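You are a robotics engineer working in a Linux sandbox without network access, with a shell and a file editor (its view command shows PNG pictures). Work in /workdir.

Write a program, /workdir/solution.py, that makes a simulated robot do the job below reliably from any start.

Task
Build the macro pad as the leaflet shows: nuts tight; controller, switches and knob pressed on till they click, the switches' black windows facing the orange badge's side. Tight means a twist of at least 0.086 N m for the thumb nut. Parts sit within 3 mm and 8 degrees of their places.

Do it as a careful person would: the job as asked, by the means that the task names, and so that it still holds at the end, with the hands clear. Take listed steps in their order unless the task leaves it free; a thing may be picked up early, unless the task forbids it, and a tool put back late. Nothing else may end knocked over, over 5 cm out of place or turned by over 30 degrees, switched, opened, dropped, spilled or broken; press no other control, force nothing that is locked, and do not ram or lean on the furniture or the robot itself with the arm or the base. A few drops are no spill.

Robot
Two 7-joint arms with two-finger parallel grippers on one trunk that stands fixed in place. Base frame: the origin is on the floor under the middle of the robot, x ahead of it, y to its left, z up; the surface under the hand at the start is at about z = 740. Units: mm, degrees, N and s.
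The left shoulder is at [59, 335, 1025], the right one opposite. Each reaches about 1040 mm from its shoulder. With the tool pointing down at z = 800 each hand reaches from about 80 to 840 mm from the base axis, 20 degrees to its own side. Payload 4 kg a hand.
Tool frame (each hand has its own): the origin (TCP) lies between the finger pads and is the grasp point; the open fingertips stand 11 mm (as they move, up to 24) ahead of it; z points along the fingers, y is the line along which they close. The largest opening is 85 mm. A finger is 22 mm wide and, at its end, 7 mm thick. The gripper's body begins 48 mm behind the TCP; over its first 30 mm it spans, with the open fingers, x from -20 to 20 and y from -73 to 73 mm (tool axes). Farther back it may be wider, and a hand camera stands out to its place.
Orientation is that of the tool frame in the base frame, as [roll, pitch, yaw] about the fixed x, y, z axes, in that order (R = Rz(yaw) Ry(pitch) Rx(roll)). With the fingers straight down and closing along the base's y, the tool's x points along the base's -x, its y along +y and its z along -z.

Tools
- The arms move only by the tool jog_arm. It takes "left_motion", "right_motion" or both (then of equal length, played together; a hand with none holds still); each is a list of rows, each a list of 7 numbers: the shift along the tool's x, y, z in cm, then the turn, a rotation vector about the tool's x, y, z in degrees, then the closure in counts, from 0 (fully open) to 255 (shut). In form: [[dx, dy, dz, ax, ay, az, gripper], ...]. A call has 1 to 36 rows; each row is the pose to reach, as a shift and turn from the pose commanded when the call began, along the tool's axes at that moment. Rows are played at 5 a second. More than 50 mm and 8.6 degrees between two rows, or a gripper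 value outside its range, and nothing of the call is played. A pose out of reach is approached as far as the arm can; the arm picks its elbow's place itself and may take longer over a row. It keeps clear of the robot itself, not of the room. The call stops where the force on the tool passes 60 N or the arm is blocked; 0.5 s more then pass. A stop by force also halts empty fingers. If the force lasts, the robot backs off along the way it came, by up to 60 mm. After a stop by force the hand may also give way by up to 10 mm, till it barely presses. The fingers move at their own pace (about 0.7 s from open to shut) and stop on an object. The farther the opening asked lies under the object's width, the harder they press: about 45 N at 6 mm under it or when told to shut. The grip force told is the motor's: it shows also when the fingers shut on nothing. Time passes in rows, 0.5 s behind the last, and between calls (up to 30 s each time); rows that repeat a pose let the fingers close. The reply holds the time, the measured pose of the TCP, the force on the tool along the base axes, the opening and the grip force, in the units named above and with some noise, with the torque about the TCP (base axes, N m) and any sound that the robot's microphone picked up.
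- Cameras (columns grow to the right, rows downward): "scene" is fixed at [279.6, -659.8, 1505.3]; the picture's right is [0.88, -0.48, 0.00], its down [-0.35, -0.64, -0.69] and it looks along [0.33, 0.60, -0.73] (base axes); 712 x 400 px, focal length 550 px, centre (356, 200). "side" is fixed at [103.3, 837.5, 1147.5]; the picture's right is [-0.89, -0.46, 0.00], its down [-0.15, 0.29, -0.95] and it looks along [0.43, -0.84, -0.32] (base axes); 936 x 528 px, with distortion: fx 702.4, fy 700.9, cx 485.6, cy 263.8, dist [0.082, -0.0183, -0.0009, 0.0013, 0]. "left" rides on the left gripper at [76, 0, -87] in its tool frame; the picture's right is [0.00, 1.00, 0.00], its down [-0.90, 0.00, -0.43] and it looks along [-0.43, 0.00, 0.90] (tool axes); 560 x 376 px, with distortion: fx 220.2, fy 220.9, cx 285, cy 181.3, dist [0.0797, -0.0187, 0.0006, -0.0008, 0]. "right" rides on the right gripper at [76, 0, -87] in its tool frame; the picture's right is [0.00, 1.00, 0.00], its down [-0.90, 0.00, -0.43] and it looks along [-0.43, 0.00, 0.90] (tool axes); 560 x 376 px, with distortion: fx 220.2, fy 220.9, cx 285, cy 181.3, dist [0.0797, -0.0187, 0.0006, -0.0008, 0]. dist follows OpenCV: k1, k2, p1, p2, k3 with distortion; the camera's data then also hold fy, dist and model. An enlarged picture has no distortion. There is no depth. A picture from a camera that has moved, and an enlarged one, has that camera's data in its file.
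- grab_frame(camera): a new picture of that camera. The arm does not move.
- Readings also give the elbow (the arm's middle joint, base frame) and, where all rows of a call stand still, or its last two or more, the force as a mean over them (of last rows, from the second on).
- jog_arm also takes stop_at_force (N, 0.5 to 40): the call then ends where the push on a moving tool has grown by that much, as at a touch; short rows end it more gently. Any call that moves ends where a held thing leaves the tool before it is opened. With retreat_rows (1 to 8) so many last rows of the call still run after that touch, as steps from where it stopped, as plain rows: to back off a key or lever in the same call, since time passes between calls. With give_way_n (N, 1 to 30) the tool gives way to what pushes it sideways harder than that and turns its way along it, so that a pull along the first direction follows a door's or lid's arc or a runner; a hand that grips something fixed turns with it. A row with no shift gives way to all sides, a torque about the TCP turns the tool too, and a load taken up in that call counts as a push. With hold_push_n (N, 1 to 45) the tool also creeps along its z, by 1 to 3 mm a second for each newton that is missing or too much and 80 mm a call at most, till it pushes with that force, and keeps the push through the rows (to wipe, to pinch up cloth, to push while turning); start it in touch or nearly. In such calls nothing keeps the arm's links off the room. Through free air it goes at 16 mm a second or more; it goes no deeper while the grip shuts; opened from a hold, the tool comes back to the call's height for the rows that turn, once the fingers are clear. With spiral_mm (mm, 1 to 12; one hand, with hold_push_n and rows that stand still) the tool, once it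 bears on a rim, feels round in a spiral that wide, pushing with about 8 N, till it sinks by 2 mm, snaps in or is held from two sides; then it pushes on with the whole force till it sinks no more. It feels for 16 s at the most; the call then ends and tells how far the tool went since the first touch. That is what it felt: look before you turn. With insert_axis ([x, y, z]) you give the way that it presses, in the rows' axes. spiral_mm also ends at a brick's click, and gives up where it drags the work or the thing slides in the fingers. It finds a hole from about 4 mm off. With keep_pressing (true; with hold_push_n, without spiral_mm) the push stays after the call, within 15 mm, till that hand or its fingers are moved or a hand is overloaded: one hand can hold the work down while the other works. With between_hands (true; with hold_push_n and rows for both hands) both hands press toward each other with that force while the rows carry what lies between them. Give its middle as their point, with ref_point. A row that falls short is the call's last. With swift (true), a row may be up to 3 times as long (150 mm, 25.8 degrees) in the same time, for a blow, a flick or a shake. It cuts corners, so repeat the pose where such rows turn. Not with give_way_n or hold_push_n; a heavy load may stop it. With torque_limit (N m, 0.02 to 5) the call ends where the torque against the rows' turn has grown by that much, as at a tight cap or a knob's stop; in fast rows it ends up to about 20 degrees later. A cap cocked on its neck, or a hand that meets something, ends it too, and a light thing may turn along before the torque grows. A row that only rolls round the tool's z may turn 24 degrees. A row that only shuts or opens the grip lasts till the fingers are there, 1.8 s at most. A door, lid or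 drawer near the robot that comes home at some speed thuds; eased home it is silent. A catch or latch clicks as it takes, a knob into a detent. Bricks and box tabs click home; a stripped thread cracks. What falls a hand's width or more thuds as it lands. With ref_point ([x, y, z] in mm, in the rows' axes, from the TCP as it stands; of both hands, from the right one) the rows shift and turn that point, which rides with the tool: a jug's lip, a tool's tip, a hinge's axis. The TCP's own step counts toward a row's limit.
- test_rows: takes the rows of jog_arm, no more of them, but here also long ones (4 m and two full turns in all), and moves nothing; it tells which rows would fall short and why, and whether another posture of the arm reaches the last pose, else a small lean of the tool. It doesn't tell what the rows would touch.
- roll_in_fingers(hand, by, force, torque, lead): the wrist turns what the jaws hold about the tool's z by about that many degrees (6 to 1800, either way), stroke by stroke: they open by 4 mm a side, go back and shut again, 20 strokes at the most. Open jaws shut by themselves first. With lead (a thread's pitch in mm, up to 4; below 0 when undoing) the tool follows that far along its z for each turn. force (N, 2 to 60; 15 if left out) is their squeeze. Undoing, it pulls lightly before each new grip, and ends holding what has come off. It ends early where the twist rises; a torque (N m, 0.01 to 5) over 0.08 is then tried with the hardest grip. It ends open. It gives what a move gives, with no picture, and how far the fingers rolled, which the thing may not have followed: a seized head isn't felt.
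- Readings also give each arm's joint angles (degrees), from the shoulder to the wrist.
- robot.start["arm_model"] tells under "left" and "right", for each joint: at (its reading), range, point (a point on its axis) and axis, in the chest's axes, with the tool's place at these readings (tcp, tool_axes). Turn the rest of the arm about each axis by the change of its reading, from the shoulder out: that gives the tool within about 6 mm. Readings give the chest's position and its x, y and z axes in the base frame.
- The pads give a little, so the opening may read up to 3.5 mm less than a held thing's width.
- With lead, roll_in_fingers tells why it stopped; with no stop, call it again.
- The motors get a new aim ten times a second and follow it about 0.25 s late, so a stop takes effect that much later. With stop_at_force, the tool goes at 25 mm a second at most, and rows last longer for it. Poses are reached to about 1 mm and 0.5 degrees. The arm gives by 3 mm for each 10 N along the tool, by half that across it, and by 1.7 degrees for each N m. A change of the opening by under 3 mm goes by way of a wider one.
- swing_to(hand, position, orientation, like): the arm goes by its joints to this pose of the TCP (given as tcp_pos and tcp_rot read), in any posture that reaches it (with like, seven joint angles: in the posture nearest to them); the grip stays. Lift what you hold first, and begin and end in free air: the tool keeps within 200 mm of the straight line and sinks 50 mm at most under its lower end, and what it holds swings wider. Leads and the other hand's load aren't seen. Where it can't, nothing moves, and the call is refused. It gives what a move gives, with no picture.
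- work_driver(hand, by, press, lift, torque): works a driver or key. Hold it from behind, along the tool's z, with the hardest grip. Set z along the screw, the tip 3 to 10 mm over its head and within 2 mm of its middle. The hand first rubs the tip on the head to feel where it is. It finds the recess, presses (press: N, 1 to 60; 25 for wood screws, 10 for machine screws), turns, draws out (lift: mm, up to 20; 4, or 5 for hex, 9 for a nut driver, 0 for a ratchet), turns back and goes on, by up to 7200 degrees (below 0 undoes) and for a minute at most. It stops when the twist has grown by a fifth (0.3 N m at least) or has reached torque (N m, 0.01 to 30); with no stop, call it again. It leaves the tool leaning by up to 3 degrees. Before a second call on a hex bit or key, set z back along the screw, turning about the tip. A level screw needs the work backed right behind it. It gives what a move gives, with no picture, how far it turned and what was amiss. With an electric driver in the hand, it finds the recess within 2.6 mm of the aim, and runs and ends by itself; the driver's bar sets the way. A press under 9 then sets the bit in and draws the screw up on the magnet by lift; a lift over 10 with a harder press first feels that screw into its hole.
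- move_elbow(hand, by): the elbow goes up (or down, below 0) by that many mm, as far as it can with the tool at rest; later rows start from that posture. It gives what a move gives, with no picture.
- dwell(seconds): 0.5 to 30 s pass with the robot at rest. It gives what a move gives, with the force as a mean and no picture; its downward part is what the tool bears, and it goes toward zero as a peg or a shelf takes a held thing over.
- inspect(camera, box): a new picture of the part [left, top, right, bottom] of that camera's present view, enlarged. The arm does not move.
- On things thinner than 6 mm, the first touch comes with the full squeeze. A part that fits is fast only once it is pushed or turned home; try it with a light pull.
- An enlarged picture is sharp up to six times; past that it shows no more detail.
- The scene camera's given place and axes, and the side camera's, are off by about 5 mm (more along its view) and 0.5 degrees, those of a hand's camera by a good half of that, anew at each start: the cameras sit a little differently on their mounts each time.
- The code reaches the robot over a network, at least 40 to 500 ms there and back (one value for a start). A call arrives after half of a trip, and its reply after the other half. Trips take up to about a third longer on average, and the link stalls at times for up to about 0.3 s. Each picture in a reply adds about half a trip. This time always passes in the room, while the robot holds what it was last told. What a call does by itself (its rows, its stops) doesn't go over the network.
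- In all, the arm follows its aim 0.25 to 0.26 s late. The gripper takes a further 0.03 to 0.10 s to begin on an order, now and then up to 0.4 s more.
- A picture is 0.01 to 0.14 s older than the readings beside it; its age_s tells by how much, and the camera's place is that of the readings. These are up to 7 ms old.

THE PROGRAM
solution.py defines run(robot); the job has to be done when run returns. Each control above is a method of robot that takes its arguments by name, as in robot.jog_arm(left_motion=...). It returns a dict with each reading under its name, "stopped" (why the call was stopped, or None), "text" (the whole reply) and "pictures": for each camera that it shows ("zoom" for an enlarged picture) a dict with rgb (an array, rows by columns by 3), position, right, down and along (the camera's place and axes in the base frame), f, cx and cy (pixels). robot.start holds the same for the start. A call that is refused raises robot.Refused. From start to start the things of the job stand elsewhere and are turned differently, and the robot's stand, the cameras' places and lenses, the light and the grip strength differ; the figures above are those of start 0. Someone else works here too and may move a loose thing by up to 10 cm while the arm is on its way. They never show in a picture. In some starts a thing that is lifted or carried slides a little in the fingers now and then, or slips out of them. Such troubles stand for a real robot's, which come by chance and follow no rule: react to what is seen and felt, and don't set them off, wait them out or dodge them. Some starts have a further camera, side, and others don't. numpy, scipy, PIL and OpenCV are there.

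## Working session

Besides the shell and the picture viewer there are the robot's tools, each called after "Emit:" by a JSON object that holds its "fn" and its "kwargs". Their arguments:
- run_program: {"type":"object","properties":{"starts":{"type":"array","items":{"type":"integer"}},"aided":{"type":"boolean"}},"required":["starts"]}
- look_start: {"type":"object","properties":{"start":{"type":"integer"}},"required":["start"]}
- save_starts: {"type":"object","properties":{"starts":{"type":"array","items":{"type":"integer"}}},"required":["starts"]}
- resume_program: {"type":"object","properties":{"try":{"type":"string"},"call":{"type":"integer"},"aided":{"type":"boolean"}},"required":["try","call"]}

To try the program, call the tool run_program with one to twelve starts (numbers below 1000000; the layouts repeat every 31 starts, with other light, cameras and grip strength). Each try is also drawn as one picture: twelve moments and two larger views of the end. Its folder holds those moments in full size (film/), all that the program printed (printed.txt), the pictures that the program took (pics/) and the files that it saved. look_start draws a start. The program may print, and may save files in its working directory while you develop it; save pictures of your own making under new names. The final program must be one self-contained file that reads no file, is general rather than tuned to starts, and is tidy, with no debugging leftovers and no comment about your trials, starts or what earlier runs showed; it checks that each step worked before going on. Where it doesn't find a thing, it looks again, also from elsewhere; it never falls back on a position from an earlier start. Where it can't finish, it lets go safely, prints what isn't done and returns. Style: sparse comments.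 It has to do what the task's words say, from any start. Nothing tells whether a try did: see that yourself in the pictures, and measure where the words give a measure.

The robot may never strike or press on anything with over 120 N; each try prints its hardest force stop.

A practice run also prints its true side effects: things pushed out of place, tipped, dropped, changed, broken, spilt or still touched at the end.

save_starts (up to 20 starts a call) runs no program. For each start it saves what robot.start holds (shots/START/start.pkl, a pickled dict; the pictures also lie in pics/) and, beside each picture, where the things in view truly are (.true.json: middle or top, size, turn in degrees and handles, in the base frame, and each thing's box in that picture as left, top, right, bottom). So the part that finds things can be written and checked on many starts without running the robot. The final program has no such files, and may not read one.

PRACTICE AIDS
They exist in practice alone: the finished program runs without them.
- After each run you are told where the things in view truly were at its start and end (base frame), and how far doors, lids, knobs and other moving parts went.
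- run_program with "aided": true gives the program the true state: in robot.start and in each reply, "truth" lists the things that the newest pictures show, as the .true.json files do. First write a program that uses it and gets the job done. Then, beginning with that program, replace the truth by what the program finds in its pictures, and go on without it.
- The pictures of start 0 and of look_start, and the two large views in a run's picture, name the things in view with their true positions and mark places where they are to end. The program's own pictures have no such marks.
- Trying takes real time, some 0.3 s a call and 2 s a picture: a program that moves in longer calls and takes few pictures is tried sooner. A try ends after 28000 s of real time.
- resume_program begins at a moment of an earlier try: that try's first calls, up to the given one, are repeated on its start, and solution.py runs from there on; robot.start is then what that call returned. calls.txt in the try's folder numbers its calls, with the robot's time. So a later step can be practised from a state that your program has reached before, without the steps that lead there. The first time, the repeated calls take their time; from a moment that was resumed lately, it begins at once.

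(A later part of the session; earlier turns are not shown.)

```bash
cd /workdir && cat src/a_core.py
```

```text
"""Builds the macro pad: four plates, four thumb nuts, controller, ten switches and the knob."""
import math
from collections import namedtuple
from functools import partial
from itertools import product

import cv2
import numpy as np
from scipy.optimize import least_squares
from scipy.spatial import ConvexHull
from scipy.spatial.transform import Rotation

EX, EY, EZ = np.eye(3)
CAM_AT = np.array([76.0, 0.0, -87.0])
CAM_AXES = np.array([[0, 1, 0], [-0.90225, 0, -0.43121], [-0.43121, 0, 0.90225]])
TOOL_DOWN = np.diag([-1.0, 1.0, -1.0])
UPPER_ARM, FOREARM, WRIST = 421.0, 314.5, 309.5
REACH = 726.0
EASY_POSTURE = [-15, 25, -20, 110, 10, 50, 150]


class Setback(Exception):
    """A step did not work out and may be tried again."""


# ---------------------------------------------------------------- geometry

def vec(*v):
    return np.array(v, float)


def norm(v):
    return float(np.linalg.norm(v))


def unit(v):
    return np.asarray(v, float) / (np.linalg.norm(v, axis=-1, keepdims=True) + 1e-12)


def turn(v):
    return cv2.Rodrigues(np.radians(np.asarray(v, float)))[0]


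def rotvec(R):
    return Rotation.from_matrix(R).as_rotvec(degrees=True)


def rz(deg):
    return turn([0, 0, deg])


def wrap(deg, period=360.0):
    return (deg + period / 2) % period - period / 2


def angle(a, b):
    return math.degrees(math.atan2(norm(np.cross(a, b)), float(np.dot(a, b))))


def swing(a, b):
    """The shortest turn that takes direction a to b."""
    axis = np.cross(a, b)
    if norm(axis) < 1e-9:
        axis = np.cross(a, EX if abs(a[0]) < 0.9 else EY)
    return turn(unit(axis) * angle(a, b))


def bearing(v):
    return math.degrees(math.atan2(v[1], v[0]))


class Pose:
    def __init__(self, p, R=None):
        self.p = np.array(p, float)
        self.R = np.eye(3) if R is None else np.array(R, float)

    def __matmul__(self, other):
        return Pose(self.p + self.R @ other.p, self.R @ other.R)

    def __call__(self, points):
        return np.asarray(points, float) @ self.R.T + self.p

    def inv(self):
        return Pose(-self.R.T @ self.p, self.R.T)

    def moved(self, d):
        return Pose(self.p + d, self.R)

    def raised(self, dz):
        return self.moved(EZ * dz)

    def at_height(self, z):
        return self.raised(z - self.p[2])

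    @property
    def tilt(self):
        return angle(self.R[:, 2], EZ)

    @property
    def yaw(self):
        return bearing((swing(self.R[:, 2], EZ) @ self.R)[:, 0])

    def level(self):
        return Pose(self.p, rz(self.yaw))


def flipped(pose):
    return Pose(pose.p, pose.R @ rz(180))


def lean_of(tool):
    return angle(tool.R[:, 2], -EZ)


def tool_down(yaw, lean=0.0):
    """Fingers down, the camera's side facing away from yaw; lean swings the fingers toward yaw."""
    return rz(yaw) @ TOOL_DOWN @ turn([0, -lean, 0])


def split_tool(R):
    """A tool orientation as a yaw about the vertical and a lean (rotation vector) after it."""
    lean = swing(-EZ, R[:, 2])
    return bearing(-(lean.T @ R)[:, 0]), rotvec(lean)


def tip_ahead(opening):
    return float(np.interp(opening, [10, 18, 28, 46, 56, 65, 75, 85], [24.1, 24.0, 23.5, 21.6, 19.8, 17.7, 14.6, 10.8]))


# ---------------------------------------------------------------- cameras

class View:
    """A picture with the place of its camera."""

    def __init__(self, picture, arm=None):
        self.rgb = np.ascontiguousarray(picture["rgb"])
        self.f = vec(picture["f"], picture.get("fy") or picture["f"])
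        self.c = vec(picture["cx"], picture["cy"])
        self.dist = picture.get("dist")
        self.size = vec(*self.rgb.shape[1::-1])
        self.cache = {}
        self.tool = None
        if arm is None:
            self.pos = np.array(picture["position"], float)
            self.axes = np.array([picture[k] for k in ("right", "down", "along")], float)
        else:
            self.tool, self.opening, self.hand = arm.pose, arm.opening, arm.name
            self.mount(arm.mount)
            self.balance(arm.white)

    def balance(self, gains):
        self.rgb = np.clip(self.rgb * gains + 0.5, 0, 255).astype(np.uint8)

    def mount(self, error, slip=np.zeros(6)):
        R = turn(slip[3:]) @ self.tool.R
        self.pos = self.tool.p + slip[:3] + R @ (CAM_AT + error[:3])
        self.axes = CAM_AXES @ (R @ turn(error[3:])).T

    def project(self, points):
        d = (np.asarray(points, float) - self.pos) @ self.axes.T
        xy = d[..., :2] / np.maximum(d[..., 2:], 1e-3)
        if self.dist is not None:
            r = np.minimum((xy ** 2).sum(-1, keepdims=True), 3.0)
            xy = xy * (1 + r * (self.dist[0] + r * self.dist[1]))
        return self.c + self.f * xy

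    def rays(self, uv):
        seen = xy = (np.asarray(uv, float) - self.c) / self.f
        for _ in range(0 if self.dist is None else 8):
            r = (xy ** 2).sum(-1, keepdims=True)
            xy = seen / (1 + r * (self.dist[0] + r * self.dist[1]))
        return xy @ self.axes[:2] + self.axes[2]

    def on_level(self, uv, z):
        d = self.rays(uv)
        return self.pos + d * ((z - self.pos[2]) / d[..., 2:])

    def margin(self, uv):
        return np.minimum(uv, self.size - 1 - uv).min(-1)

    def sample(self, points, image=None):
        """The picture at a grid of points, and how far inside the picture each lies."""
        uv = self.project(points).astype(np.float32)
        image = self.rgb if image is None else image
        return cv2.remap(image, uv[..., 0], uv[..., 1], cv2.INTER_LINEAR, borderMode=cv2.BORDER_REPLICATE), self.margin(uv)


def level_grid(centre, z, step, rows, cols=None):
    x = (np.arange(rows) - (rows - 1) / 2) * step + centre[0]
    y = (np.arange(cols or rows) - ((cols or rows) - 1) / 2) * step + centre[1]
    X, Y = np.meshgrid(x, y, indexing="ij")
    return np.stack([X, Y, np.full_like(X, z)], -1)


def blur(image, sigma):
    return cv2.GaussianBlur(image, (0, 0), sigma)


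def disc(radius):
    return cv2.getStructuringElement(cv2.MORPH_ELLIPSE, (2 * radius + 1, 2 * radius + 1))


def grow(mask, radius):
    return cv2.dilate(mask.astype(np.uint8), disc(radius)) > 0


def shrink(mask, radius):
    return cv2.erode(mask.astype(np.uint8), disc(radius)) > 0


# ---------------------------------------------------------------- arms

class Link:
    """The connection to the robot, with its newest readings and the count of parts heard to click home."""

    def __init__(self, robot):
        self.robot = robot
        self.last = robot.start
        self.clicks = 0

    def do(self, control, **args):
        try:
            reply = getattr(self.robot, control)(**args)
        except self.robot.Refused as refusal:
            raise Setback(f"{control} was refused: {refusal}") from None
        if "left_tcp_pos" in reply:
            self.last = reply
        heard = " ".join(line for line in reply["text"].splitlines() if line.startswith("heard"))
        self.clicks += heard.count("snap") - heard.count("pop")
        return reply


class Arm:
    def __init__(self, link, name):
        self.link, self.name = link, name
        self.side = 1 if name == "left" else -1
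        start = link.robot.start
        self.shoulder = vec(*start["chest position"]) + vec(59, 335 * self.side, 0)
        self.lens = start["pictures"][name]
        self.mount, self.white = np.zeros(6), np.ones(3)
        self.grip = self.opening
        self.aim, self.doubt = self.pose, 0.1
        self.load = self.held = None

    def read(self, what):
        return self.link.last[f"{self.name}_{what}"]

    @property
    def pose(self):
        return Pose(self.read("tcp_pos"), Rotation.from_euler("xyz", self.read("tcp_rot"), degrees=True).as_matrix())

    @property
    def opening(self):
        return float(self.read("opening"))

    @property
    def force(self):
        return vec(*self.link.last.get(f"{self.name}_mean force", self.read("ft_force")))

    def forearm(self, pose):
        """The forearm's direction in the tool's axes, with the elbow up."""
        to_wrist = pose.p - pose.R[:, 2] * WRIST - self.shoulder
        d = norm(to_wrist)
        along = to_wrist / d
        near = (UPPER_ARM ** 2 - FOREARM ** 2 + d * d) / (2 * d)
        elbow = along * near + unit(EZ - along * along[2]) * math.sqrt(max(UPPER_ARM ** 2 - near ** 2, 0))
        return unit(to_wrist - elbow) @ pose.R

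    def twist(self, pose):
        """How far the wrist is wound at this pose."""
        middle = 175 - self.read("joint angles")[6] if pose is self.aim else 158
        return middle + wrap(self.side * bearing(-self.forearm(pose)) - middle)

    def reaches(self, pose, spare=0.0):
        wrist = pose.p - pose.R[:, 2] * WRIST
        if not 260 < norm(wrist - self.shoulder) < REACH - spare or wrist[0] < 215 or self.side * wrist[1] < -285:
            return False
        slack = 0.4 * lean_of(pose)
        return slack - 3 <= self.twist(pose) <= 315 - slack and 24 < angle(self.forearm(pose), EZ) < 110

    def path(self, a, b, step=45.0, spin=8.0):
        """Poses from a to b that turn the way the wrist's travel allows."""
        (yaw_a, lean_a), (yaw_b, lean_b) = split_tool(a.R), split_tool(b.R)

        def between(by, n):
            return [Pose(a.p + (b.p - a.p) * t, turn(lean_a + (lean_b - lean_a) * t) @ rz(yaw_a + by * t) @ TOOL_DOWN)
                    for t in np.arange(1, n + 1) / n]

        by, leaning = wrap(yaw_b - yaw_a), norm(lean_b - lean_a)
        if abs(by) > 20 or norm(b.p - a.p) > 80:
            twists = [self.twist(q) for q in [a] + between(by, 8)]
            by += self.side * 360 * round((twists[-1] - twists[0] - wrap(np.diff(twists)).sum()) / 360)
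        return between(by, max(1, math.ceil(norm(b.p - a.p) / step), math.ceil(math.hypot(abs(by) + leaning / 2, leaning) / spin)))

    def rows(self, poses, grips):
        back = self.aim.inv()
        return [[*map(float, (back @ q).p / 10), *map(float, rotvec((back @ q).R)), float(np.clip(255 - 3 * g, 0, 255))]
                for q, g in zip(poses, grips)]

    def play(self, poses, grip=None, **options):
        """Plays poses in as many calls as needed and returns the last reply."""
        grips = list(np.broadcast_to(self.grip if grip is None else grip, len(poses)))
        while True:
            n = 1
            while n < min(36, len(poses)) and norm(rotvec(self.aim.R.T @ poses[n].R)) < 165:
                n += 1
            reply = self.link.do("jog_arm", **{f"{self.name}_motion": self.rows(poses[:n], grips[:n])}, **options)
            self.grip = float(grips[n - 1])
            reply["short"] = "short by" in reply["text"] or "out of reach" in reply["text"]
            reply["twisted"] = "the torque grew" in reply["text"]
            if reply["stopped"] or reply["short"]:
                self.resync(poses[:n] if "on the row's line" in reply["text"] else None)
                if self.load and "left the tool" in reply["text"]:
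                    raise Setback(f"the {self.load.name} slipped out of the fingers")
                return reply
            self.aim = poses[n - 1]
            poses, grips = poses[n:], grips[n:]
            if not poses:
                return reply

    def resync(self, line=None):
        now = self.pose
        if line is not None and norm(line[-1].p - self.aim.p) > 0.1 and norm(rotvec(line[-1].R.T @ self.aim.R)) < 0.5:
            along = unit(line[-1].p - self.aim.p)
            self.aim = self.aim.moved(along * np.dot(now.p - self.aim.p, along))
            self.doubt += 0.05
        else:
            self.aim, self.doubt = now, 0.5

    def learn(self, distance):
        """In free air the tool scatters round its aim, the more after a long move; this shows where the aim is."""
        now = self.pose
        self.doubt += 0.004 + (distance / 1200) ** 2
        gain = self.doubt / (self.doubt + 0.45 + min(distance / 40, 3))
        self.doubt *= 1 - gain
        self.aim = Pose(self.aim.p + gain * (now.p - self.aim.p), turn(max(gain, 0.06) * rotvec(now.R @ self.aim.R.T)) @ self.aim.R)

    def move(self, *goals, grip=None, rest=0, step=45.0):
        poses, begin = [], self.aim.p
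        for goal in goals:
            poses += self.path(poses[-1] if poses else self.aim, goal, step)
        reply = self.play(poses + poses[-1:] * rest, grip)
        if reply["stopped"] or (reply["short"] and norm(self.pose.p - goals[-1].p) > 6):
            raise Setback(f"the {self.name} hand did not get there: {reply['stopped'] or 'out of reach'}")
        self.learn(norm(self.aim.p - begin))

    def settle(self, goal, within=0.4, tries=4, free=EZ):
        """Nudges the tool until it stands close to the goal, except along the free direction."""
        for _ in range(tries):
            off = goal.p - self.pose.p
            off -= free * (off @ free)
            if norm(off) <= within:
                return
            self.play([Pose(self.aim.p + 0.7 * off, goal.R)] * 2)

    def feel(self, goal, force, step=3.0):
        """Moves straight toward the goal and tells whether it met something on the way."""
        return bool(self.play(self.path(self.aim, goal, step), stop_at_force=force)["stopped"])

    def set_grip(self, opening, rows=2):
        self.play([self.aim] * rows, opening)

    def holds(self):
        return self.opening > self.grip + 2.5

    def tangled(self):
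        joints = self.read("joint angles")
        return min(joints[1], joints[5]) < -5 or max(abs(joints[0]), abs(joints[2]), abs(joints[4])) > 120

    def untangle(self):
        """Changes to the usual posture of the joints if the arm is in another."""
        if self.tangled():
            self.link.do("swing_to", hand=self.name, position=self.read("tcp_pos"), orientation=self.read("tcp_rot"), like=EASY_POSTURE)
            self.resync()

    def look(self, point=None, zoom=1.0):
        if zoom <= 1:
            return View(self.link.do("grab_frame", camera=self.name)["pictures"][self.name], self)
        whole = View(self.lens, self)
        half = whole.size / 2 / zoom
        uv = np.clip(whole.c * vec(1, 0) if point is None else whole.project(point), half, whole.size - half)
        box = [int(round(x)) for x in (*(uv - half), *(uv + half))]
        return View(self.link.do("inspect", camera=self.name, box=box)["pictures"]["zoom"], self)


# ---------------------------------------------------------------- calibration on the table's grain

def grain(view, grid):
    grey, inside = view.sample(grid, view.rgb.astype(np.float32).mean(2))
    fine = blur(grey, 1.3) / (blur(grey, 7) + 1) - 1
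    fine -= blur(fine, 7)
    busy = grow((np.abs(fine) > 0.035) | (inside < 3), 6)
    return np.where(busy, 0, fine).astype(np.float32), busy


def grain_matches(a, b, grid, reach, half=22):
    """Pixel pairs that show the same spots of the table in two pictures."""
    (fine_a, busy_a), (fine_b, busy_b) = a[1], b[1]
    pairs, pad, step = [], half + reach, grid[1, 0, 0] - grid[0, 0, 0]
    for i in range(pad, grid.shape[0] - pad, 2 * half):
        for j in range(pad, grid.shape[1] - pad, 2 * half):
            patch = np.s_[i - half:i + half + 1, j - half:j + half + 1]
            if busy_a[patch].mean() > 0.1 or busy_b[patch].mean() > 0.1:
                continue
            score = cv2.matchTemplate(fine_b[i - pad:i + pad + 1, j - pad:j + pad + 1], fine_a[patch], cv2.TM_CCOEFF_NORMED)
            r, c = np.unravel_index(score.argmax(), score.shape)
            if score[r, c] < 0.55 or not (0 < r < 2 * reach and 0 < c < 2 * reach):
                continue
            dr, dc = (0.5 * (s[0] - s[2]) / (s[0] - 2 * s[1] + s[2]) for s in (score[r - 1:r + 2, c], score[r, c - 1:c + 2]))
            shift = vec(r + dr - reach, c + dc - reach, 0) * step
            pairs.append([a[0].project(grid[i, j]), b[0].project(grid[i, j] + shift)])
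    return np.array(pairs).reshape(-1, 2, 2)


def solve_mount(views, spot, table):
    """The hand camera's error of place and direction, or None where the pictures don't tell it."""
    grid = level_grid(spot, table, 0.4, 480)
    x = np.zeros(6 + 6 * len(views))
    spread = np.r_[[3.0] * 3, [0.4] * 3, np.tile([0.13] * 3 + [0.04] * 3, len(views))]

    def place(x):
        for k, view in enumerate(views):
            view.mount(x[:6], x[6 + 6 * k:12 + 6 * k])

    for reach in (34, 6):
        place(x)
        flat = [(view, grain(view, grid)) for view in views]
        links = [(a, b, grain_matches(flat[a], flat[b], grid, reach))
                 for a in range(len(views)) for b in range(a + 1, min(a + 4, len(views)))]
        links = [link for link in links if len(link[2]) >= 4]
        if len({k for link in links for k in link[:2]}) < len(views) - 1:
            return None

        def gaps(x):
            place(x)
            return np.concatenate([(views[a].on_level(uv[:, 0], table) - views[b].on_level(uv[:, 1], table))[:, :2].ravel()
                                   for a, b, uv in links])

        for scale in (1.5, 0.15) if reach > 10 else (0.12,):
            x = least_squares(lambda x: np.r_[np.arcsinh(gaps(x) / scale) * scale / 0.12, x / spread], x, x_scale=spread, max_nfev=15).x
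    good = np.median(np.abs(gaps(x))) < 0.15
    return x[:6] if good else None
```

```bash
cd /workdir && sed -n 292,340p src/g_job.py && cat src/e_grips.py src/c_parts.py && cat dev/lg.sh dev/log.sh dev/go.sh
```

```text
        aslant = self.peek(arm, point, 3.6, unlike=above)
        for view in (above, aslant) if beyond(self.pad, point) < 30 else ():
            view.cache["built"] = compare_with_built(view, self.pad, self.mounted)[1].astype(np.uint8)
        rivals = sorted((shape for shape in odds if shape is not wanted and odds[shape] > 0.2), key=lambda shape: -odds[shape])
        ranked = identify([wanted] + rivals[:2], point, [above, aslant], self.table)
        note("examined", point, [(round(m, 2), s.name) for m, s, _ in ranked], ranked[0][2], "views", above.n)
        score, shape, pose = max(ranked, key=lambda rank: rank[0] + 0.03 * (rank[1] is wanted))
        if pose.tilt < (5 if shape is CONTROLLER else 9):
            pose = Pose(pose(shape.middle) - pose.level().R @ shape.middle, pose.level().R)
        gap, sight = pose(shape.corners)[:, 2].min() - self.table, pose.p - above.pos
        return score, shape, pose.moved(-gap * sight / sight[2]) if gap < 1.5 else pose, above

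    def find_part(self, slot):
        wanted, place = slot.shape, (self.pad @ slot.pose).p

        def promise(sighting):
            return sighting.odds.get(wanted, 0) * (1 - norm(sighting.point - place) / 3000)

        while True:
            sighting = max(self.chart.sightings, key=promise, default=None)
            if sighting is None or promise(sighting) < 0.03:
                raise Setback(f"no {wanted.name} is in sight")
            arm = self.handiest(sighting.point, place)
            visits = sum(norm(point - sighting.point) < 15 for point in self.doubted)
            self.doubted.append(sighting.point)
            odds, sighting.odds[wanted] = sighting.odds[wanted], 0
            score, shape, pose, above = self.examine(arm, sighting, wanted, visits)
            if any(norm((self.pad @ done.pose).p - pose.p) < 3 for done in self.mounted):
                sighting.odds = {}
            elif score < max(0.78 - 0.06 * visits, 0.62):
                sighting.odds[wanted] = min(odds, 1) * 0.5 * ramp(score, 0.45, 0.8) * (shape is wanted)
            elif shape is wanted:
                self.doubted.pop()
                self.chart.sightings.remove(sighting)
                return arm, pose, above
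            else:
                sighting.odds = {shape: 1.0}

    def mounting_turn(self, arm, slot, held):
        """The tool's orientation in which the held part goes into its slot."""
        target = self.pad @ slot.pose
        if slot.shape is NUT:
            return tool_down(bearing(target.p - arm.shoulder) + arm.side * 150)
        if slot.shape is KNOB:
            ways = [Pose(target.p + EZ * 30, tool_down(target.yaw + way)) for way in (0, 180)]
            return min(ways, key=lambda tool: abs(arm.twist(tool) - 140)).R
        return target.R @ held.R.T.round()

    def stage(self, arm, R, point):


# ---------------------------------------------------------------- ways to take hold

# A final grip is one from which the part can be mounted; point is the part's own point between the fingers.
# In a grounded one the fingertips rest on the table.
Grip = namedtuple("Grip", "cost tool point width final grounded", defaults=[False])
LEANS = np.arange(-52, 39, 3)
UPWARD = np.array([tool_down(0, lean)[2] for lean in LEANS])
FINGER_ENDS = np.array([(-10.5, 0, 23.5), (10.5, 0, 23.5)])
SPARE_OPENING = 8.5


def finger_points(opening):
    tip = tip_ahead(opening)
    return np.array([(x, s * (opening / 2 + y), tip - back) for back in (0, 6, 14) for y in (1, 4, 7.5)
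                     for x in (-11, -5.5, 0, 5.5, 11) for s in (-1, 1)])


def body_points(opening):
    return np.vstack([box(19, opening / 2 + 31, (tip_ahead(opening) - 42, -55)), box(37, 37, (-85,)), box((70, 99), 15, (-85,)),
                      box((-58, -40), 30, (-85, -130)), box((60, 85), 45, (-145, -175)), drum((55, -190), (65, -300), sides=8)])


def reach_down(R, point, width, floor):
    """The tool's pose with its fingertips at the point, held back to clear the floor, and by how much."""
    lowest = point[2] - 11 * abs(R[2, 0]) - (width / 2 + 7) * abs(R[2, 1])
    back = max(floor - lowest, 0) / max(-R[2, 2], 0.2)
    return Pose(point - R[:, 2] * (tip_ahead(width) + back), R), back


def release_costs(shape, held):
    """For each of the tool's leans, how bad it is to let the held part go there: by its tilt and by its drop."""
    tilts = np.degrees(np.arccos(np.clip(UPWARD @ held.R[:, 2], -1, 1)))
    drops = (UPWARD @ held(shape.corners).T).min(1) - (UPWARD @ FINGER_ENDS.T).min(1)
    return np.interp(tilts, *shape.hold.tumble) + 3 * np.maximum(drops, 0) + 0.02 * np.abs(LEANS)


def final_grips(shape, pose, floor):
    hold = shape.hold
    for way in range(0, 360, 15 if shape.round else 180) if pose.tilt < 42 else ():
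        tool, back = reach_down(pose.R @ tool_down(hold.closing + way), pose(hold.tips), hold.width, floor + 0.5)
        if back < 0.8:
            yield Grip(0.0, tool, vec(*hold.tips), hold.width, True)


def moving_grips(shape, pose, floor):
    """Grips across a level axis, about which the part can be turned upright."""
    hold, up = shape.hold, pose.R[:, 2]
    if not shape.round:
        axes = zip(pose.R.T, hold.spans)
    elif 12 < pose.tilt < 168:
        axes = [(unit(np.cross(up, EZ)), hold.width)]
    else:
        axes = [(rz(yaw)[0], hold.width) for yaw in range(0, 180, 30)]
    for (axis, width), sign, pitch, roll in product(axes, (1, -1), (-52, -42, -30, -20, -12, 0, 12, 20, 30, 38), (0, 9, -9, 18, -18)):
        y = sign * axis
        z = unit(y * y[2] - EZ)
        R = np.c_[np.cross(y, z), y, z] @ turn([roll, -pitch, 0])
        for bite, aside in product((2.5, -1.0) if pose.tilt < 12 else (2.5,), (0, 6, -6)):
            tool, back = reach_down(R, pose(hold.waist) + R @ vec(aside, 0, bite), width, floor + 1)
            if back < bite + 2.5 and abs(R[2, 1]) < 0.55:
                cost = 30 + 0.4 * abs(roll) + 0.04 * abs(pitch) + back - bite + 1.5 * abs(aside)
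                yield Grip(cost + release_costs(shape, tool.inv() @ pose).min(), tool, vec(*hold.waist), width, False)


def rough_grips(shape, pose, floor):
    """Grips at any turn and lean, to get a part out of a tight place."""
    corners, middle = pose(shape.corners), pose(shape.middle)
    for yaw, pitch, roll in product(range(0, 360, 15), (0, 15, -15, 28, -28, 38, -42), (0, 12, -12, 24, -24)):
        R = tool_down(yaw) @ turn([roll, -pitch, 0])
        low, high = np.sort(corners @ R[:, 1])[[0, -1]]
        for aside in (0, 6, -6):
            tool, back = reach_down(R, middle + R @ vec(aside, (low + high) / 2 - middle @ R[:, 1], 4), high - low, floor + 1)
            if back < 7.5:
                cost = 60 + 2 * (high - low) + abs(aside) + 0.2 * abs(pitch) + 0.6 * abs(roll) + 2 * back
                yield Grip(cost, tool, shape.middle, high - low, False)


def sheet_grips(sheet, pose, floor):
    """The fingertips are rounded: they hold an edge only if it comes well up their pads."""
    for (tips, closing, width, top), way, pitch, roll in product(sheet.handles, (0, 180), (0, 6, -6, 12, -12, 18, -18, 25, -25), (0, 4, -4, 8, -8)):
        R = pose.R @ tool_down(closing + way) @ turn([roll, pitch, 0])
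        deeper = width / 2 * abs(math.sin(math.radians(roll)))
        tool, back = reach_down(R, pose(tips) + R[:, 2] * deeper, width, floor)
        bite = top - tips[2] - back
        if bite + 11 * abs(math.tan(math.radians(pitch))) > 3:
            cost = abs(tips[0]) * (0.012 * sheet.thick + 0.06) + 0.25 * abs(pitch) + 1.5 * abs(roll) + 8 * max(3.4 - bite, 0)
            yield Grip(cost + 30, tool, tips, width, False, back > 0)
            if sheet is not BASE and not closing and not roll and abs(pitch) < 7 and abs(tips[0]) < 50:
                yield Grip(cost, tool, tips, width, True, back > 0)
    for way, x in product((0, 180), (0, 9, -9)) if sheet.thick < 4 and pose.p[2] < floor + 5 else ():
        R, point = pose.R @ tool_down(way, LEANS[0]), vec(x, 0, 0)
        tool = Pose(pose(point).clip((-np.inf, -np.inf, floor)) - R @ vec(-11, 0, tip_ahead(2 * HALF_WIDTH)), R)
        yield from (Grip(cost + abs(x), tool, point, 2 * HALF_WIDTH, final, True) for cost, final in ((12, True), (42, False)))


def squeezed(held, point, is_round):
    """A part's pose in the tool once the fingers have centred it and turned it flat to their pads."""
    if is_round:
        axis = unit(EY - held.R[:, 2] * held.R[1, 2])
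    else:
        k = np.abs(held.R[1]).argmax()
        axis = held.R[:, k] * np.sign(held.R[1, k])
    R = swing(axis, EY) @ held.R
    return Pose(held(point) * vec(1, 0, 1) - R @ point, R)


# ---------------------------------------------------------------- the kit, in the frame of the steel base

STUDS = [(-82, 19), (-82, -19), (82, 15), (82, -15)]
STUD_TOP = 28.0
PITCH = 0.7
NUT_TWIST = 0.11
RACK = 12.0
DECK = 21.6
KEYS = [((col - 2) * 19.05, row * 9.525) for row in (1, -1) for col in range(5)]
GREEN_KEYS = [KEYS[5], KEYS[4]]
WINDOWS = [(-61, 6.8, 21.4, 36.4), (61, 0, 14.6, 14.6)]
STUD_TIPS = spots(STUDS, STUD_TOP, 1.08)
SOCKETS = spots([(-61.1 + x, 5.8 + 2.54 * (k - 5.5)) for x in (-7.62, 7.62) for k in range(12)], 25.1, 0.5, 4)

LEDS = [(*p, 1.6, *n, BY_LIGHT, 0) for x, y in KEYS for p, n in border(x, y - 5.08, 2.05, 1.2, 0.45)]

BASE = Sheet("steel base", None, 0.0, 9.5, BY_ANY, prints=STUD_TIPS, bevel=0.6)
PLATES = [
    Sheet("bottom frame", "orange", 10.0, 5.0, BY_COLOUR, [(0, 0, 142, 40)], STUDS,
          handles=[(vec(x, 0, -1.0), 90, 21.0, 5.0) for x in (-81.5, 81.5)]),
    Sheet("circuit board", "board", 15.0, 1.6, BY_COLOUR, (), STUDS, spots(STUDS, 1.6, 4.1) + LEDS,
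          handles=[(vec(-61.1, 5.8, 3.5), 90, 17.8, 10.1)]),
    Sheet("spacer frame", None, 16.6, 3.5, BY_LIGHT, [(0, 0, 96, 39)] + WINDOWS, STUDS,
          handles=[(vec(-81.85, 5, -1.8), 90, 20.3, 3.5)]),
    Sheet("switch plate", "blue", 20.1, 1.5, BY_COLOUR, [(x, y, 14.4, 14.4) for x, y in KEYS] + WINDOWS, STUDS,
          handles=[(vec(-81.85, 5, -3.5), 90, 20.3, 1.5)]),
]

# For mounting: where the fingertips go, the turn of their closing line, the width there, the part's top, the height above
# its seat at which it hovers, and that at which a stop means a miss. For moving it about: its waist, the widths there,
# and how far from upright it will be once let go at each tilt.
Hold = namedtuple("Hold", "tips closing width top hover rim waist spans tumble")
BLOCK_TUMBLE = (0, 15, 30, 45, 80, 100, 135, 180), (0, 4, 20, 50, 36, 36, 70, 80)
SWITCH_TUMBLE = (0, 15, 31, 42, 62, 69, 77, 87, 104, 112, 125, 138, 180), (0, 3, 6, 60, 60, 30, 30, 60, 45, 45, 70, 65, 80)


def switch_shape(colour):
    """The origin is under the flange; the window is on the -y side."""
    return Shape(
        f"{colour} switch", colour, 4, Hold((0, 0, 3.0), 0, 11.3, 6.2, 9.0, 2.8, (0, 0, 0.4), (15.4, 15.4), SWITCH_TUMBLE),
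        (box(7.8, 7.8, (0, 0.8)), DARK),
        (tapered((7.3, 7.3, 0.8), (5.8, 4.9, 6.2), cut=0.6), PAINT),
        (tapered((6.95, 6.95, 0), (6.95, 6.95, -2.1), (6.1, 6.1, -5.2), cut=0.3), DARK),
        (drum((1.95, -5.2), (1.95, -7.0), (1.2, -8.25), sides=8), DARK),
        (box(2.9, (-6.5, -5.0), (1.8, 5.2)), DARK),
        (tapered((2.0, 2.0, 6.2), (2.0, 2.0, 9.8), cut=1.35), PAINT),
        recess=((0, -1, 0.44), *([(x, z / 3 - 6.9, z) for x in xs for z in (2.6, 3.5, 4.4)] for xs in ((0, -1, 1, -2, 2), (-4.4, 4.4)))))


YELLOW, GREEN = switch_shape("yellow"), switch_shape("green")
NUT = Shape(
    "thumb nut", "brass", 360, Hold((0, 0, 5.5), 0, 15.6, 10.5, 9.0, 5.0, (0, 0, 7.5), (15.6, 15.6), BLOCK_TUMBLE),
    (drum((7.9, 3.0), (7.9, 10.5)), PAINT), (drum((4.8, 0), (4.8, 3.0)), PAINT),
    dot(7.9, 10.5, FACE), dot(2.15, 10.53, PIT), dot(4.8, 0, FACE), dot(2.15, -0.03, PIT))
KNOB = Shape(
    "knob", "red", 360, Hold((0, 0, 7.0), 0, 17.7, 16.0, 12.5, 7.0, (0, 0, 9.0), (17.7, 17.7), BLOCK_TUMBLE),
    (drum((8.8, 0), (8.8, 15.3), (8.55, 16.0)), PAINT), dot(3.1, 0, PIT),
    recess=(-EZ, drum((2.9, 0), (1.5, 0)), drum((6.3, 0))))
CONTROLLER = Shape(
    "controller", None, 1, Hold((0, -6.7, 3.2), 90, 18.1, 7.8, 6.5, 2.9, (0, 0, 7.0), (18.1, 33.5), BLOCK_TUMBLE),
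    (box(9, 16.5, (6.2, 7.8)), DARK),
    *[(box((s * 6.35, s * 8.9), (-16.1, 14.3), (3.9, 6.2)), DARK) for s in (-1, 1)],
    *[(box((s * 7.2, s * 8.05), (-15.2, 13.6), (0, 3.9)), HIDDEN) for s in (-1, 1)],
    (box(4.45, (10, 17.4), (7.8, 11)), HIDDEN),
    *[(box(half, span, (7.8, 7.84)), BRIGHT) for half, span in ((2.4, (1.6, 6.4)), (2.8, (-6.3, 0.8)), (4.8, (-9.1, -6.8)), (4, (-11.6, -9.1)))])
SHAPES = [NUT, CONTROLLER, GREEN, YELLOW, KNOB]

# A place on the pad for a part, with the marks that show where exactly it is.
Slot = namedtuple("Slot", "name shape pose marks")
SLOTS = [Slot(f"thumb nut {k + 1}", NUT, Pose((*STUDS[n], DECK)), Flat(spots([STUDS[n]], STUD_TOP, 1.08))) for k, n in enumerate((0, 3, 1, 2))]
SLOTS.append(Slot("controller", CONTROLLER, Pose((-61.2, 6.7, 21.5)), Flat(SOCKETS)))
SLOTS += [Slot(f"green switch {k + 1}", GREEN, Pose((*key, DECK)), None) for k, key in enumerate(GREEN_KEYS)]
SLOTS += [Slot(f"yellow switch {k + 1}", YELLOW, Pose((*key, DECK)), None) for k, key in enumerate(key for key in KEYS if key not in GREEN_KEYS)]
SLOTS.append(Slot("knob", KNOB, Pose((61, 0, 25.2)), Flat(spots([(61, 0)], 34.8, 1.6))))
#!/bin/bash
# usage: lg.sh RUN from_call to_call [pattern] [width]
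/workdir/dev/log.sh $1 "" 400 | sed 's/np.float64//g; s/the commanded pose.*//; s/stopped in row/ST/; s/the torque grew by the amount asked/TQ/; s/: the force on the tool changed.*//; s/approached as far as the arm can//; s/(1 is at the shoulder)//; s/  */ /g' | awk -v a=$2 -v b=$3 '/^\[/{split($1,x,"["); n=x[2]+0; if(n>=a&&n<=b) print}' | grep -E "${4:-.}" | cut -c1-${5:-150}
#!/bin/bash
# usage: log.sh RUN_startN [pattern]
grep -v "^  *File\|^    \|^ *$\| chart (" /workdir/runs/$1/printed.txt | grep -E "${2:-.}" | cut -c1-${3:-170}
#!/bin/bash
# usage: go.sh "args to dev_run"  e.g. go.sh "stop=9,limit=900,skip=['thumb nut 2']"
cd /workdir
echo "def run(robot): dev_run(robot,$1)" > /tmp/main.py; dev/mk.sh /tmp/main.py
```

```bash
cd /workdir && dev/log.sh 028_start9 "STEP|TROUBLE|SLIP|pop|snap" 220 | head -90
```

```text
[0 0s] STEP 0 survey of the table call 0
[18 13s] STEP 1 calibration of the left camera call 18
[34 40s] STEP 2 calibration of the right camera call 34
[50 69s] STEP 3 steel base call 50
[54 83s] STEP 4 bottom frame call 54
[78 121s] STEP 5 circuit board call 78
[102 155s] STEP 6 spacer frame call 102
[127 190s] STEP 7 switch plate call 127
[148 224s] STEP 8 survey of the small parts call 148
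[174 258s] STEP 9 thumb nut 1 call 174
[250 475s] STEP 10 thumb nut 2 call 250
[281 568s] TROUBLE the thumb nut 2 did not come tight
[339 675s] STEP 11 thumb nut 3 call 339
[417 877s] STEP 12 thumb nut 4 call 417
[425 892s] TROUBLE no thumb nut is in sight
[528 1148s] STEP 13 controller call 528
[540 1164s] TROUBLE the pad is not where it was
[600 1249s]    SOUND heard: snap
[601 1251s]    SOUND heard: pop
[605 1257s]    SOUND heard: snap
[606 1257s] STEP 14 green switch 1 call 606
[624 1285s]    SOUND heard: snap | stopped in row 6 (right hand): the force on the tool changed by as much as was asked; the commanded pose now lies on the row's line, as far along as the tool got
[625 1286s]    SOUND heard: pop
[629 1294s]    SOUND heard: snap
[630 1295s]    SOUND heard: pop
[630 1295s] STEP 15 green switch 2 call 630
[684 1425s]    SOUND heard: snap | stopped in row 8 (right hand): the force on the tool changed by as much as was asked; the commanded pose now lies on the row's line, as far along as the tool got
[685 1426s]    SOUND heard: pop
[689 1435s]    SOUND heard: snap
[690 1436s]    SOUND heard: pop
[690 1436s] STEP 16 yellow switch 1 call 690
[718 1494s]    SOUND heard: snap | stopped in row 9 (right hand): the force on the tool changed by as much as was asked; the commanded pose now lies on the row's line, as far along as the tool got
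[720 1496s]    SOUND heard: pop
[724 1504s]    SOUND heard: snap
[725 1505s]    SOUND heard: pop
[728 1510s]    SOUND heard: snap
[729 1511s]    SOUND heard: pop
[729 1511s] STEP 17 yellow switch 2 call 729
[738 1536s] TROUBLE the fingers did not get the yellow switch
[800 1625s]    SOUND heard: snap | stopped in row 7 (left hand): the force on the tool changed by as much as was asked; the commanded pose now lies on the row's line, as far along as the tool got
[801 1626s]    SOUND heard: pop
[805 1634s]    SOUND heard: snap
[806 1634s]    SOUND heard: pop
[806 1634s] STEP 18 yellow switch 3 call 806
[829 1681s]    SOUND heard: snap | stopped in row 9 (right hand): the force on the tool changed by as much as was asked; the commanded pose now lies on the row's line, as far along as the tool got
[830 1683s]    SOUND heard: pop
[834 1691s]    SOUND heard: snap
[835 1691s]    SOUND heard: pop
[835 1691s] STEP 19 yellow switch 4 call 835
[867 1749s]    SOUND heard: snap | stopped in row 9 (right hand): the force on the tool changed by as much as was asked; the commanded pose now lies on the row's line, as far along as the tool got
[868 1750s]    SOUND heard: pop
[872 1760s]    SOUND heard: snap
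[873 1761s]    SOUND heard: pop
[873 1761s] STEP 20 yellow switch 5 call 873
[890 1791s]    SOUND heard: snap | stopped in row 9 (right hand): the force on the tool changed by as much as was asked; the commanded pose now lies on the row's line, as far along as the tool got
[892 1794s]    SOUND heard: pop
[896 1802s]    SOUND heard: snap
[897 1803s]    SOUND heard: pop
[900 1807s]    SOUND heard: snap
[901 1808s]    SOUND heard: pop
[901 1808s] STEP 21 yellow switch 6 call 901
[912 1838s] TROUBLE the right hand did not get there: out of reach
[913 1840s] TROUBLE the right hand did not get there: out of reach
[914 1842s] TROUBLE the right hand did not get there: out of reach
[915 1844s] TROUBLE the right hand did not get there: out of reach
[916 1846s] TROUBLE the right hand did not get there: out of reach
[917 1848s] TROUBLE the right hand did not get there: out of reach
[918 1849s] TROUBLE the right hand did not get there: out of reach
[919 1851s] TROUBLE the right hand did not get there: out of reach
```

```bash
cd /workdir && dev/lg.sh 028_start9 50 440 "." 170 | grep -v "stroke\|examined\| grip \|held\|slot \|marks" | head -120
```

```text
[50 69s] table 739.7 mount [ 2.06 0.84 -1.45 -0.17 -0.19 -0.1 ]
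[50 69s] STEP 3 steel base call 50
[54 83s] steel base <[478.34 -60.31 739.4 ] tilt 0.0 yaw 152.1> scores [0.95, 0.71] from guess [-0.36 0.08 -1.01]
[54 83s] STEP 4 bottom frame call 54
[59 93s] bottom frame <[658.16 271.67 751.79] tilt 0.3 yaw -82.6> scores [0.9, 0.76] from guess [-0.42 -0.18 0.94]
[63 101s] took False 0.36 opening 55.9 force 19.0 off [ 0.28 0.92 -0.46]
[72 115s] lowered False <[0.31 0.54 1.7 ] tilt 0.0 yaw 0.0>
[78 121s] laid <[0.26 0.54 0.12] tilt 0.1 yaw 0.1> 0.95 ends [0.06 0.18]
[78 121s] STEP 5 circuit board call 78
[82 126s] circuit board <[573.82 260.83 751.79] tilt 1.0 yaw -82.6> scores [0.94, 0.58] from guess [ 0.34 0.1 -0.09]
[85 134s] took False 0.51 opening 56.0 force 20.2 off [ 0.21 0.34 -0.5 ]
[96 149s] lowered False <[0.44 0.14 3.21] tilt 0.1 yaw 0.1>
[102 155s] laid <[ 0.51 -0.39 -0.14] tilt 0.8 yaw 0.1> 0.93 ends [ 0.18 -0.46]
[102 155s] STEP 6 spacer frame call 102
[106 160s] spacer frame <[489.51 250.01 751.89] tilt 0.8 yaw -82.7> scores [0.94, 0.74] from guess [-0.05 0.08 -0.73]
[110 169s] took False -0.17 opening 55.7 force 19.6 off [ 0.21 -0. 0.07]
[121 184s] lowered False <[-0.59 0.36 2.57] tilt 0.1 yaw -0.0>
[127 190s] laid <[-0.9 0.28 0.42] tilt 0.8 yaw -0.2> 0.95 ends [0.38 0.45]
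[127 190s] STEP 7 switch plate call 127
[132 202s] switch plate <[742.36 282.89 752.12] tilt 0.1 yaw -82.7> scores [0.9, 0.68] from guess [-0.13 0.38 -0.38]
[135 208s] took False -0.82 opening 55.8 force 20.1 off [-0.25 -0.09 0.72]
[142 219s] lowered False <[-0.04 0.03 2.88] tilt 0.1 yaw -0.0>
[148 224s] laid <[-0.06 0.14 0.44] tilt 0.3 yaw -0.1> 0.93 ends [0.8 0.09]
[148 224s] STEP 8 survey of the small parts call 148
[174 258s] pad <[-0.24 0.08 -0.02] tilt 0.0 yaw -0.1> 0.86
[174 258s] STEP 9 thumb nut 1 call 174
[178 263s] TEST FLIP <[ 680.39 -273.05 754.19] tilt 180.0 yaw 177.0>
[181 270s] took False 0.3 opening 15.7 force 21.9 off [ 0.61 1.13 -0.33]
[184 276s] set down -1.22 lean 52.0 opening 15.7
[194 294s] TEST FLIP <[ 752.31 -299.49 754.06] tilt 180.0 yaw 177.6>
[197 301s] took False -0.86 opening 15.6 force 21.5 off [ 0.35 -0.23 0.47]
[200 308s] set down -1.18 lean 46.0 opening 15.6
[210 331s] took False -0.82 opening 15.6 force 21.9 off [-0.54 -1.67 0.21]
[213 339s] set down 0.84 lean 38.0 opening 15.6
[222 354s] took False 0.13 opening 16.0 force 19.3 off [-0.08 0.28 -0.33]
[230 364s] nut at 3 True [0.62 0.03 3.89]
[243 464s] tightened 21.9 [ 542.9 -117.2 790.4] [-0.5 0.8 1.9] 15.7 51 ST 27 (right hand): TQ; 
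[244 466s] twist 0.06 
[250 475s] nut top 0.6
[250 475s] STEP 10 thumb nut 2 call 250
[261 495s] took False 0.03 opening 15.4 force 19.4 off [0.28 0.68 0.07]
[269 504s] nut at 3 True [-0.18 0.3 3.57]
[281 568s] nut top -3.8
[281 568s] TROUBLE the thumb nut 2 did not come tight
[307 600s] pad <[-0.6 -0.59 0. ] tilt 0.0 yaw 0.9> 0.09
[311 605s] switch plate <[487.26 -49.92 759.62] tilt 1.2 yaw 141.1> scores [0.87, 0.72] from guess [ 0.28 0.25 -0.6 ]
[317 610s] pad <[ 0.13 0.13 -0.03] tilt 0.0 yaw 0.1> 0.84
[317 610s] stray [ 83.08 -15.36 27.6 ] {'thumb nut': (7.24)}
[332 666s] tightened 21.6 [431.2 14.4 792.2] [-1.5 0.8 0. ] 15.5 30 ST 16 (right hand): TQ; 
[333 668s] twist 0.07 
[339 675s] nut top 0.6
[339 675s] STEP 11 thumb nut 3 call 339
[374 741s] took False -0.74 opening 15.3 force 22.0 off [-0.08 -0.87 0.65]
[377 748s] set down 0.24 lean 49.0 opening 15.3
[386 762s] took False -0.07 opening 16.0 force 20.5 off [ 0.2 1.85 -0.13]
[397 773s] nut at 3 True [0.17 0.08 4.07]
[410 868s] tightened 21.8 [561.1 -86.8 791.5] [ 1.3 -2. 0.2] 15.5 13 ST 8 (right hand): TQ; 
[411 870s] twist 0.05 
[417 877s] nut top 0.4
[417 877s] STEP 12 thumb nut 4 call 417
[425 892s] TROUBLE no thumb nut is in sight
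```

```bash
cd /workdir && ls runs/028_start9 runs/028_start9/film && cat dev/dbg.py
```

```text
runs/028_start9:
calls.txt
chart_1.pkl
chart_11.pkl
chart_13.pkl
chart_14.pkl
chart_18.pkl
chart_2.pkl
chart_3.pkl
chart_9.pkl
film
film.png
pics
printed.txt
solution.py
state_0.pkl
state_1.pkl
state_10.pkl
state_11.pkl
state_12.pkl
state_13.pkl
state_14.pkl
state_15.pkl
state_16.pkl
state_17.pkl
state_18.pkl
state_19.pkl
state_2.pkl
state_20.pkl
state_21.pkl
state_3.pkl
state_4.pkl
state_5.pkl
state_6.pkl
state_7.pkl
state_8.pkl
state_9.pkl
twist.txt
views.pkl

runs/028_start9/film:
00_0s.png
01_55s.png
02_115s.png
03_184s.png
04_284s.png
05_448s.png
06_634s.png
07_827s.png
08_1019s.png
09_1266s.png
10_1566s.png
11_1855s.png

import pickle, time, os
np.set_printoptions(precision=2, suppress=True, linewidth=170)
_n=[0]
def save_view(v,tag=''):
    d={k:x for k,x in v.__dict__.items() if k not in('cache','tool','rgb')}
    d['png']=cv2.imencode('.png',v.rgb)[1]
    if v.tool is not None: d['tool']=(v.tool.p,v.tool.R)
    d['tag']=tag; d['n']=_n[0]; _n[0]+=1; v.n=d['n']
    with open('views.pkl','ab') as f: pickle.dump(d,f)
    return v
def load_views(path):
    out=[]
    with open(path,'rb') as f:
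        while True:
            try: d=pickle.load(f)
            except EOFError: return out
            v=View.__new__(View); v.__dict__.update(d); v.rgb=cv2.imdecode(d['png'],1); v.cache={}
            v.tool=Pose(*d['tool']) if 'tool' in d else None
            out.append(v)
def extra(r):
    return ' | '.join(l for l in r['text'].split('\n') if not l.startswith(('time:','left_','right_','chest','left joints','right joints')))
def show(a,tag=''):
    r=a.link.last; h=a.name
    print(tag,'t',r['time'],'p',r[h+'_tcp_pos'],'r',r[h+'_tcp_rot'],'F',a.force,'T',r[h+'_ft_torque'],'o',r[h+'_opening'],'g',r[h+'_grip_force'],extra(r)[:400])
Pose.__repr__=lambda s:f"<{s.p} tilt {s.tilt:.1f} yaw {s.yaw:.1f}>"

_calls=[0]; _link=[None]
def note(*a):
    t=_link[0].last['time'] if _link[0] else 0
    print(f'[{_calls[0]} {t:.0f}s]',*[round(x,2) if isinstance(x,float) else x for x in a],flush=True)
_do=Link.do
def _do2(self,control,**a):
    _link[0]=self
    _calls[0]+=1
    if self.last['time']>_LIMIT[0]: _LIMIT[0]=1e9; raise Stop()
    r=_do(self,control,**a)
    if 'left the tool' in r['text']: note('   SLIP',extra(r)[:80],[self.last[h+'_tcp_pos'] for h in('left','right')])
    if 'short by' in r['text'] or 'out of reach' in r['text']: note('   SHORT',extra(r)[:300])
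    elif r.get('sound') or r.get('sounds') or 'sound' in r['text'] or 'heard' in r['text']: note('   SOUND',extra(r)[:200])
    return r
Link.do=_do2
_look=Arm.look
def _look2(self,*a,**k):
    v=_look(self,*a,**k); save_view(v,sys._getframe(1).f_code.co_name+'<'+sys._getframe(2).f_code.co_name); return v
import sys
Arm.look=_look2

def revive(robot,start):
    d=pickle.load(open(f'/workdir/shots/{start%31}/start.pkl','rb'))
    robot.start={**d,**robot.start,'pictures':d['pictures']}

import traceback
def trouble_text(t):
    return str(t) if isinstance(t,Setback) else traceback.format_exc()
_STOP=[99]
def _named():
    return {**{s.name:s for s in SHAPES+PLATES+[BASE]},**{'slot:'+s.name:s for s in SLOTS}}
def _plain(o):
    if isinstance(o,Slot): return ('@','slot:'+o.name)
    if isinstance(o,(Shape,Sheet)): return ('@',o.name)
    if isinstance(o,Arm): return ('@',o.name)
    if isinstance(o,View):
        d={k:v for k,v in o.__dict__.items() if k not in('cache','rgb')}; d['cache']={}
        return ('view',_plain(d),cv2.imencode('.png',o.rgb)[1])
    if isinstance(o,dict): return ('dict',[(_plain(k),_plain(v)) for k,v in o.items()])
    if isinstance(o,(list,set,tuple)): return (type(o).__name__,[_plain(v) for v in o])
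    if isinstance(o,(Pose,Chart,Sighting)): return ('obj',type(o).__name__,_plain({k:v for k,v in o.__dict__.items() if k not in('grid',)}))
    if isinstance(o,np.ndarray) and o.size>1e4: return ('big',o.astype(np.float16))
    return o
def _back(o,names):
    if not isinstance(o,tuple): return o
    if o[0]=='@': return names[o[1]]
    if o[0]=='big': return o[1].astype(np.float32)
    if o[0]=='dict': return {_back(k,names):_back(v,names) for k,v in o[1]}
    if o[0]=='view':
        v=View.__new__(View); v.__dict__.update(_back(o[1],names)); v.rgb=cv2.imdecode(o[2],1); return v
    if o[0]=='obj':
        c=globals()[o[1]]; v=c.__new__(c); v.__dict__.update(_back(o[2],names))
        if c is Chart: v.grid=level_grid((600,0),v.table+8,v.STEP,401,621)
        return v
    return {'list':list,'set':set,'tuple':tuple}[o[0]](_back(v,names) for v in o[1])
class Stop(BaseException): pass
_chart=[None,None]
def checkpoint(job,k):
    d={a:b for a,b in job.__dict__.items() if a not in('link','arms','chart')}
    arms=[{a:b for a,b in arm.__dict__.items() if a not in('link',)} for arm in job.arms]
    for a in arms: a['lens']={**a['lens'],'rgb':np.zeros((376,560,3),np.uint8)[:,:,:1]}
    if job.chart is not None and job.chart is not _chart[0]:
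        _chart[:]=job.chart,f'chart_{k}.pkl'; pickle.dump(_plain(job.chart),open(_chart[1],'wb'))
    lens=[a.pop('lens') for a in arms]
    pickle.dump((_plain(d),_plain(arms),[{**l,'rgb':None} for l in lens],_chart[1],_plain(job.chart.sightings) if job.chart else None,_calls[0],_n[0]),open(f'state_{k}.pkl','wb'))
    if k>=_STOP[0]: raise Stop()
    return f'call {_calls[0]}'
def restore(robot,run,k):
    d,arms,lens,chart,sightings,calls,n=pickle.load(open(f'/workdir/runs/{run}/state_{k}.pkl','rb'))
    robot.start={**robot.start,'pictures':{h:{**l,'rgb':np.zeros((376,560,3),np.uint8)} for h,l in zip(('left','right'),lens)}}
    if 'left_tcp_pos' not in robot.start: robot.start={**robot.start,**robot.dwell(seconds=0.5),'pictures':robot.start['pictures']}; calls+=1
    robot.start.setdefault('chest position',[0,0,1024.8])
    job=Builder(robot); names={**_named(),**{a.name:a for a in job.arms}}
    job.__dict__.update(_back(d,names))
    for a,b in zip(job.arms,_back(arms,names)): a.__dict__.update(b)
    job.chart=_back(pickle.load(open(f'/workdir/runs/{run}/{chart}','rb')),names); job.chart.sightings=_back(sightings,names)
    _calls[0]=calls; _link[0]=job.link
    return job
_LIMIT=[2600]; _SKIP=set()
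_persist=Builder.persist
def _persist2(self,name,step):
    return True if name in _SKIP else _persist(self,name,step)
Builder.persist=_persist2
def dev_run(robot,stop=99,resume=None,limit=2600,skip=(),drop=(),flip=()):
    _FLIP.update({f:2 for f in flip})
    _DROP.update({d:1 for d in drop})
    _STOP[0]=stop; _LIMIT[0]=limit; _SKIP.update(skip)
    job=restore(robot,*resume) if resume else Builder(robot)
    try: print('LEFT',job.build(resume[1] if resume else 0))
    except Stop: pass
    job.finish(); note('END'); print(' '*1900)

_DROP={}
_mount=Builder.mount
_rng=np.random.default_rng()
def _mount2(self,arm,slot):
    if _DROP.get(slot.name,0)>0:
        _DROP[slot.name]-=1
        R=self.mounting_turn(arm,slot,arm.held); at=slot.pose.p[0]*.7+_rng.uniform(-25,25)
        q=Pose(self.pad((at,_rng.uniform(-24,24),0)),R).at_height(self.table+_rng.uniform(66,88))
        self.travel(arm,q); arm.set_grip(arm.opening+12); note('TEST DROP',self.pad.inv()(q.p)); arm.load=None
        raise Setback('test drop')
    return _mount(self,arm,slot)
Builder.mount=_mount2
_tw=[]
_learn=Arm.learn
def _learn2(self,d):
    _learn(self,d)
    with open('twist.txt','a') as f: print(self.name,round(self.twist(self.pose),1),round(lean_of(self.pose)),round(angle(self.forearm(self.pose),EZ)),*self.pose.p,*self.read('joint angles'),file=f)
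Arm.learn=_learn2

_FLIP={}
_examine=Builder.examine
def _examine2(self,arm,sighting,wanted,visits):
    score,shape,pose,above=_examine(self,arm,sighting,wanted,visits)
    if shape is wanted and score>.78 and _FLIP.get(shape.name,0)>0:
        _FLIP[shape.name]-=1; pose=variants(shape,pose)[1]; note('TEST FLIP',pose)
        pose=pose.raised(max(self.table-pose(shape.corners)[:,2].min(),0))
    return score,shape,pose,above
Builder.examine=_examine2
```

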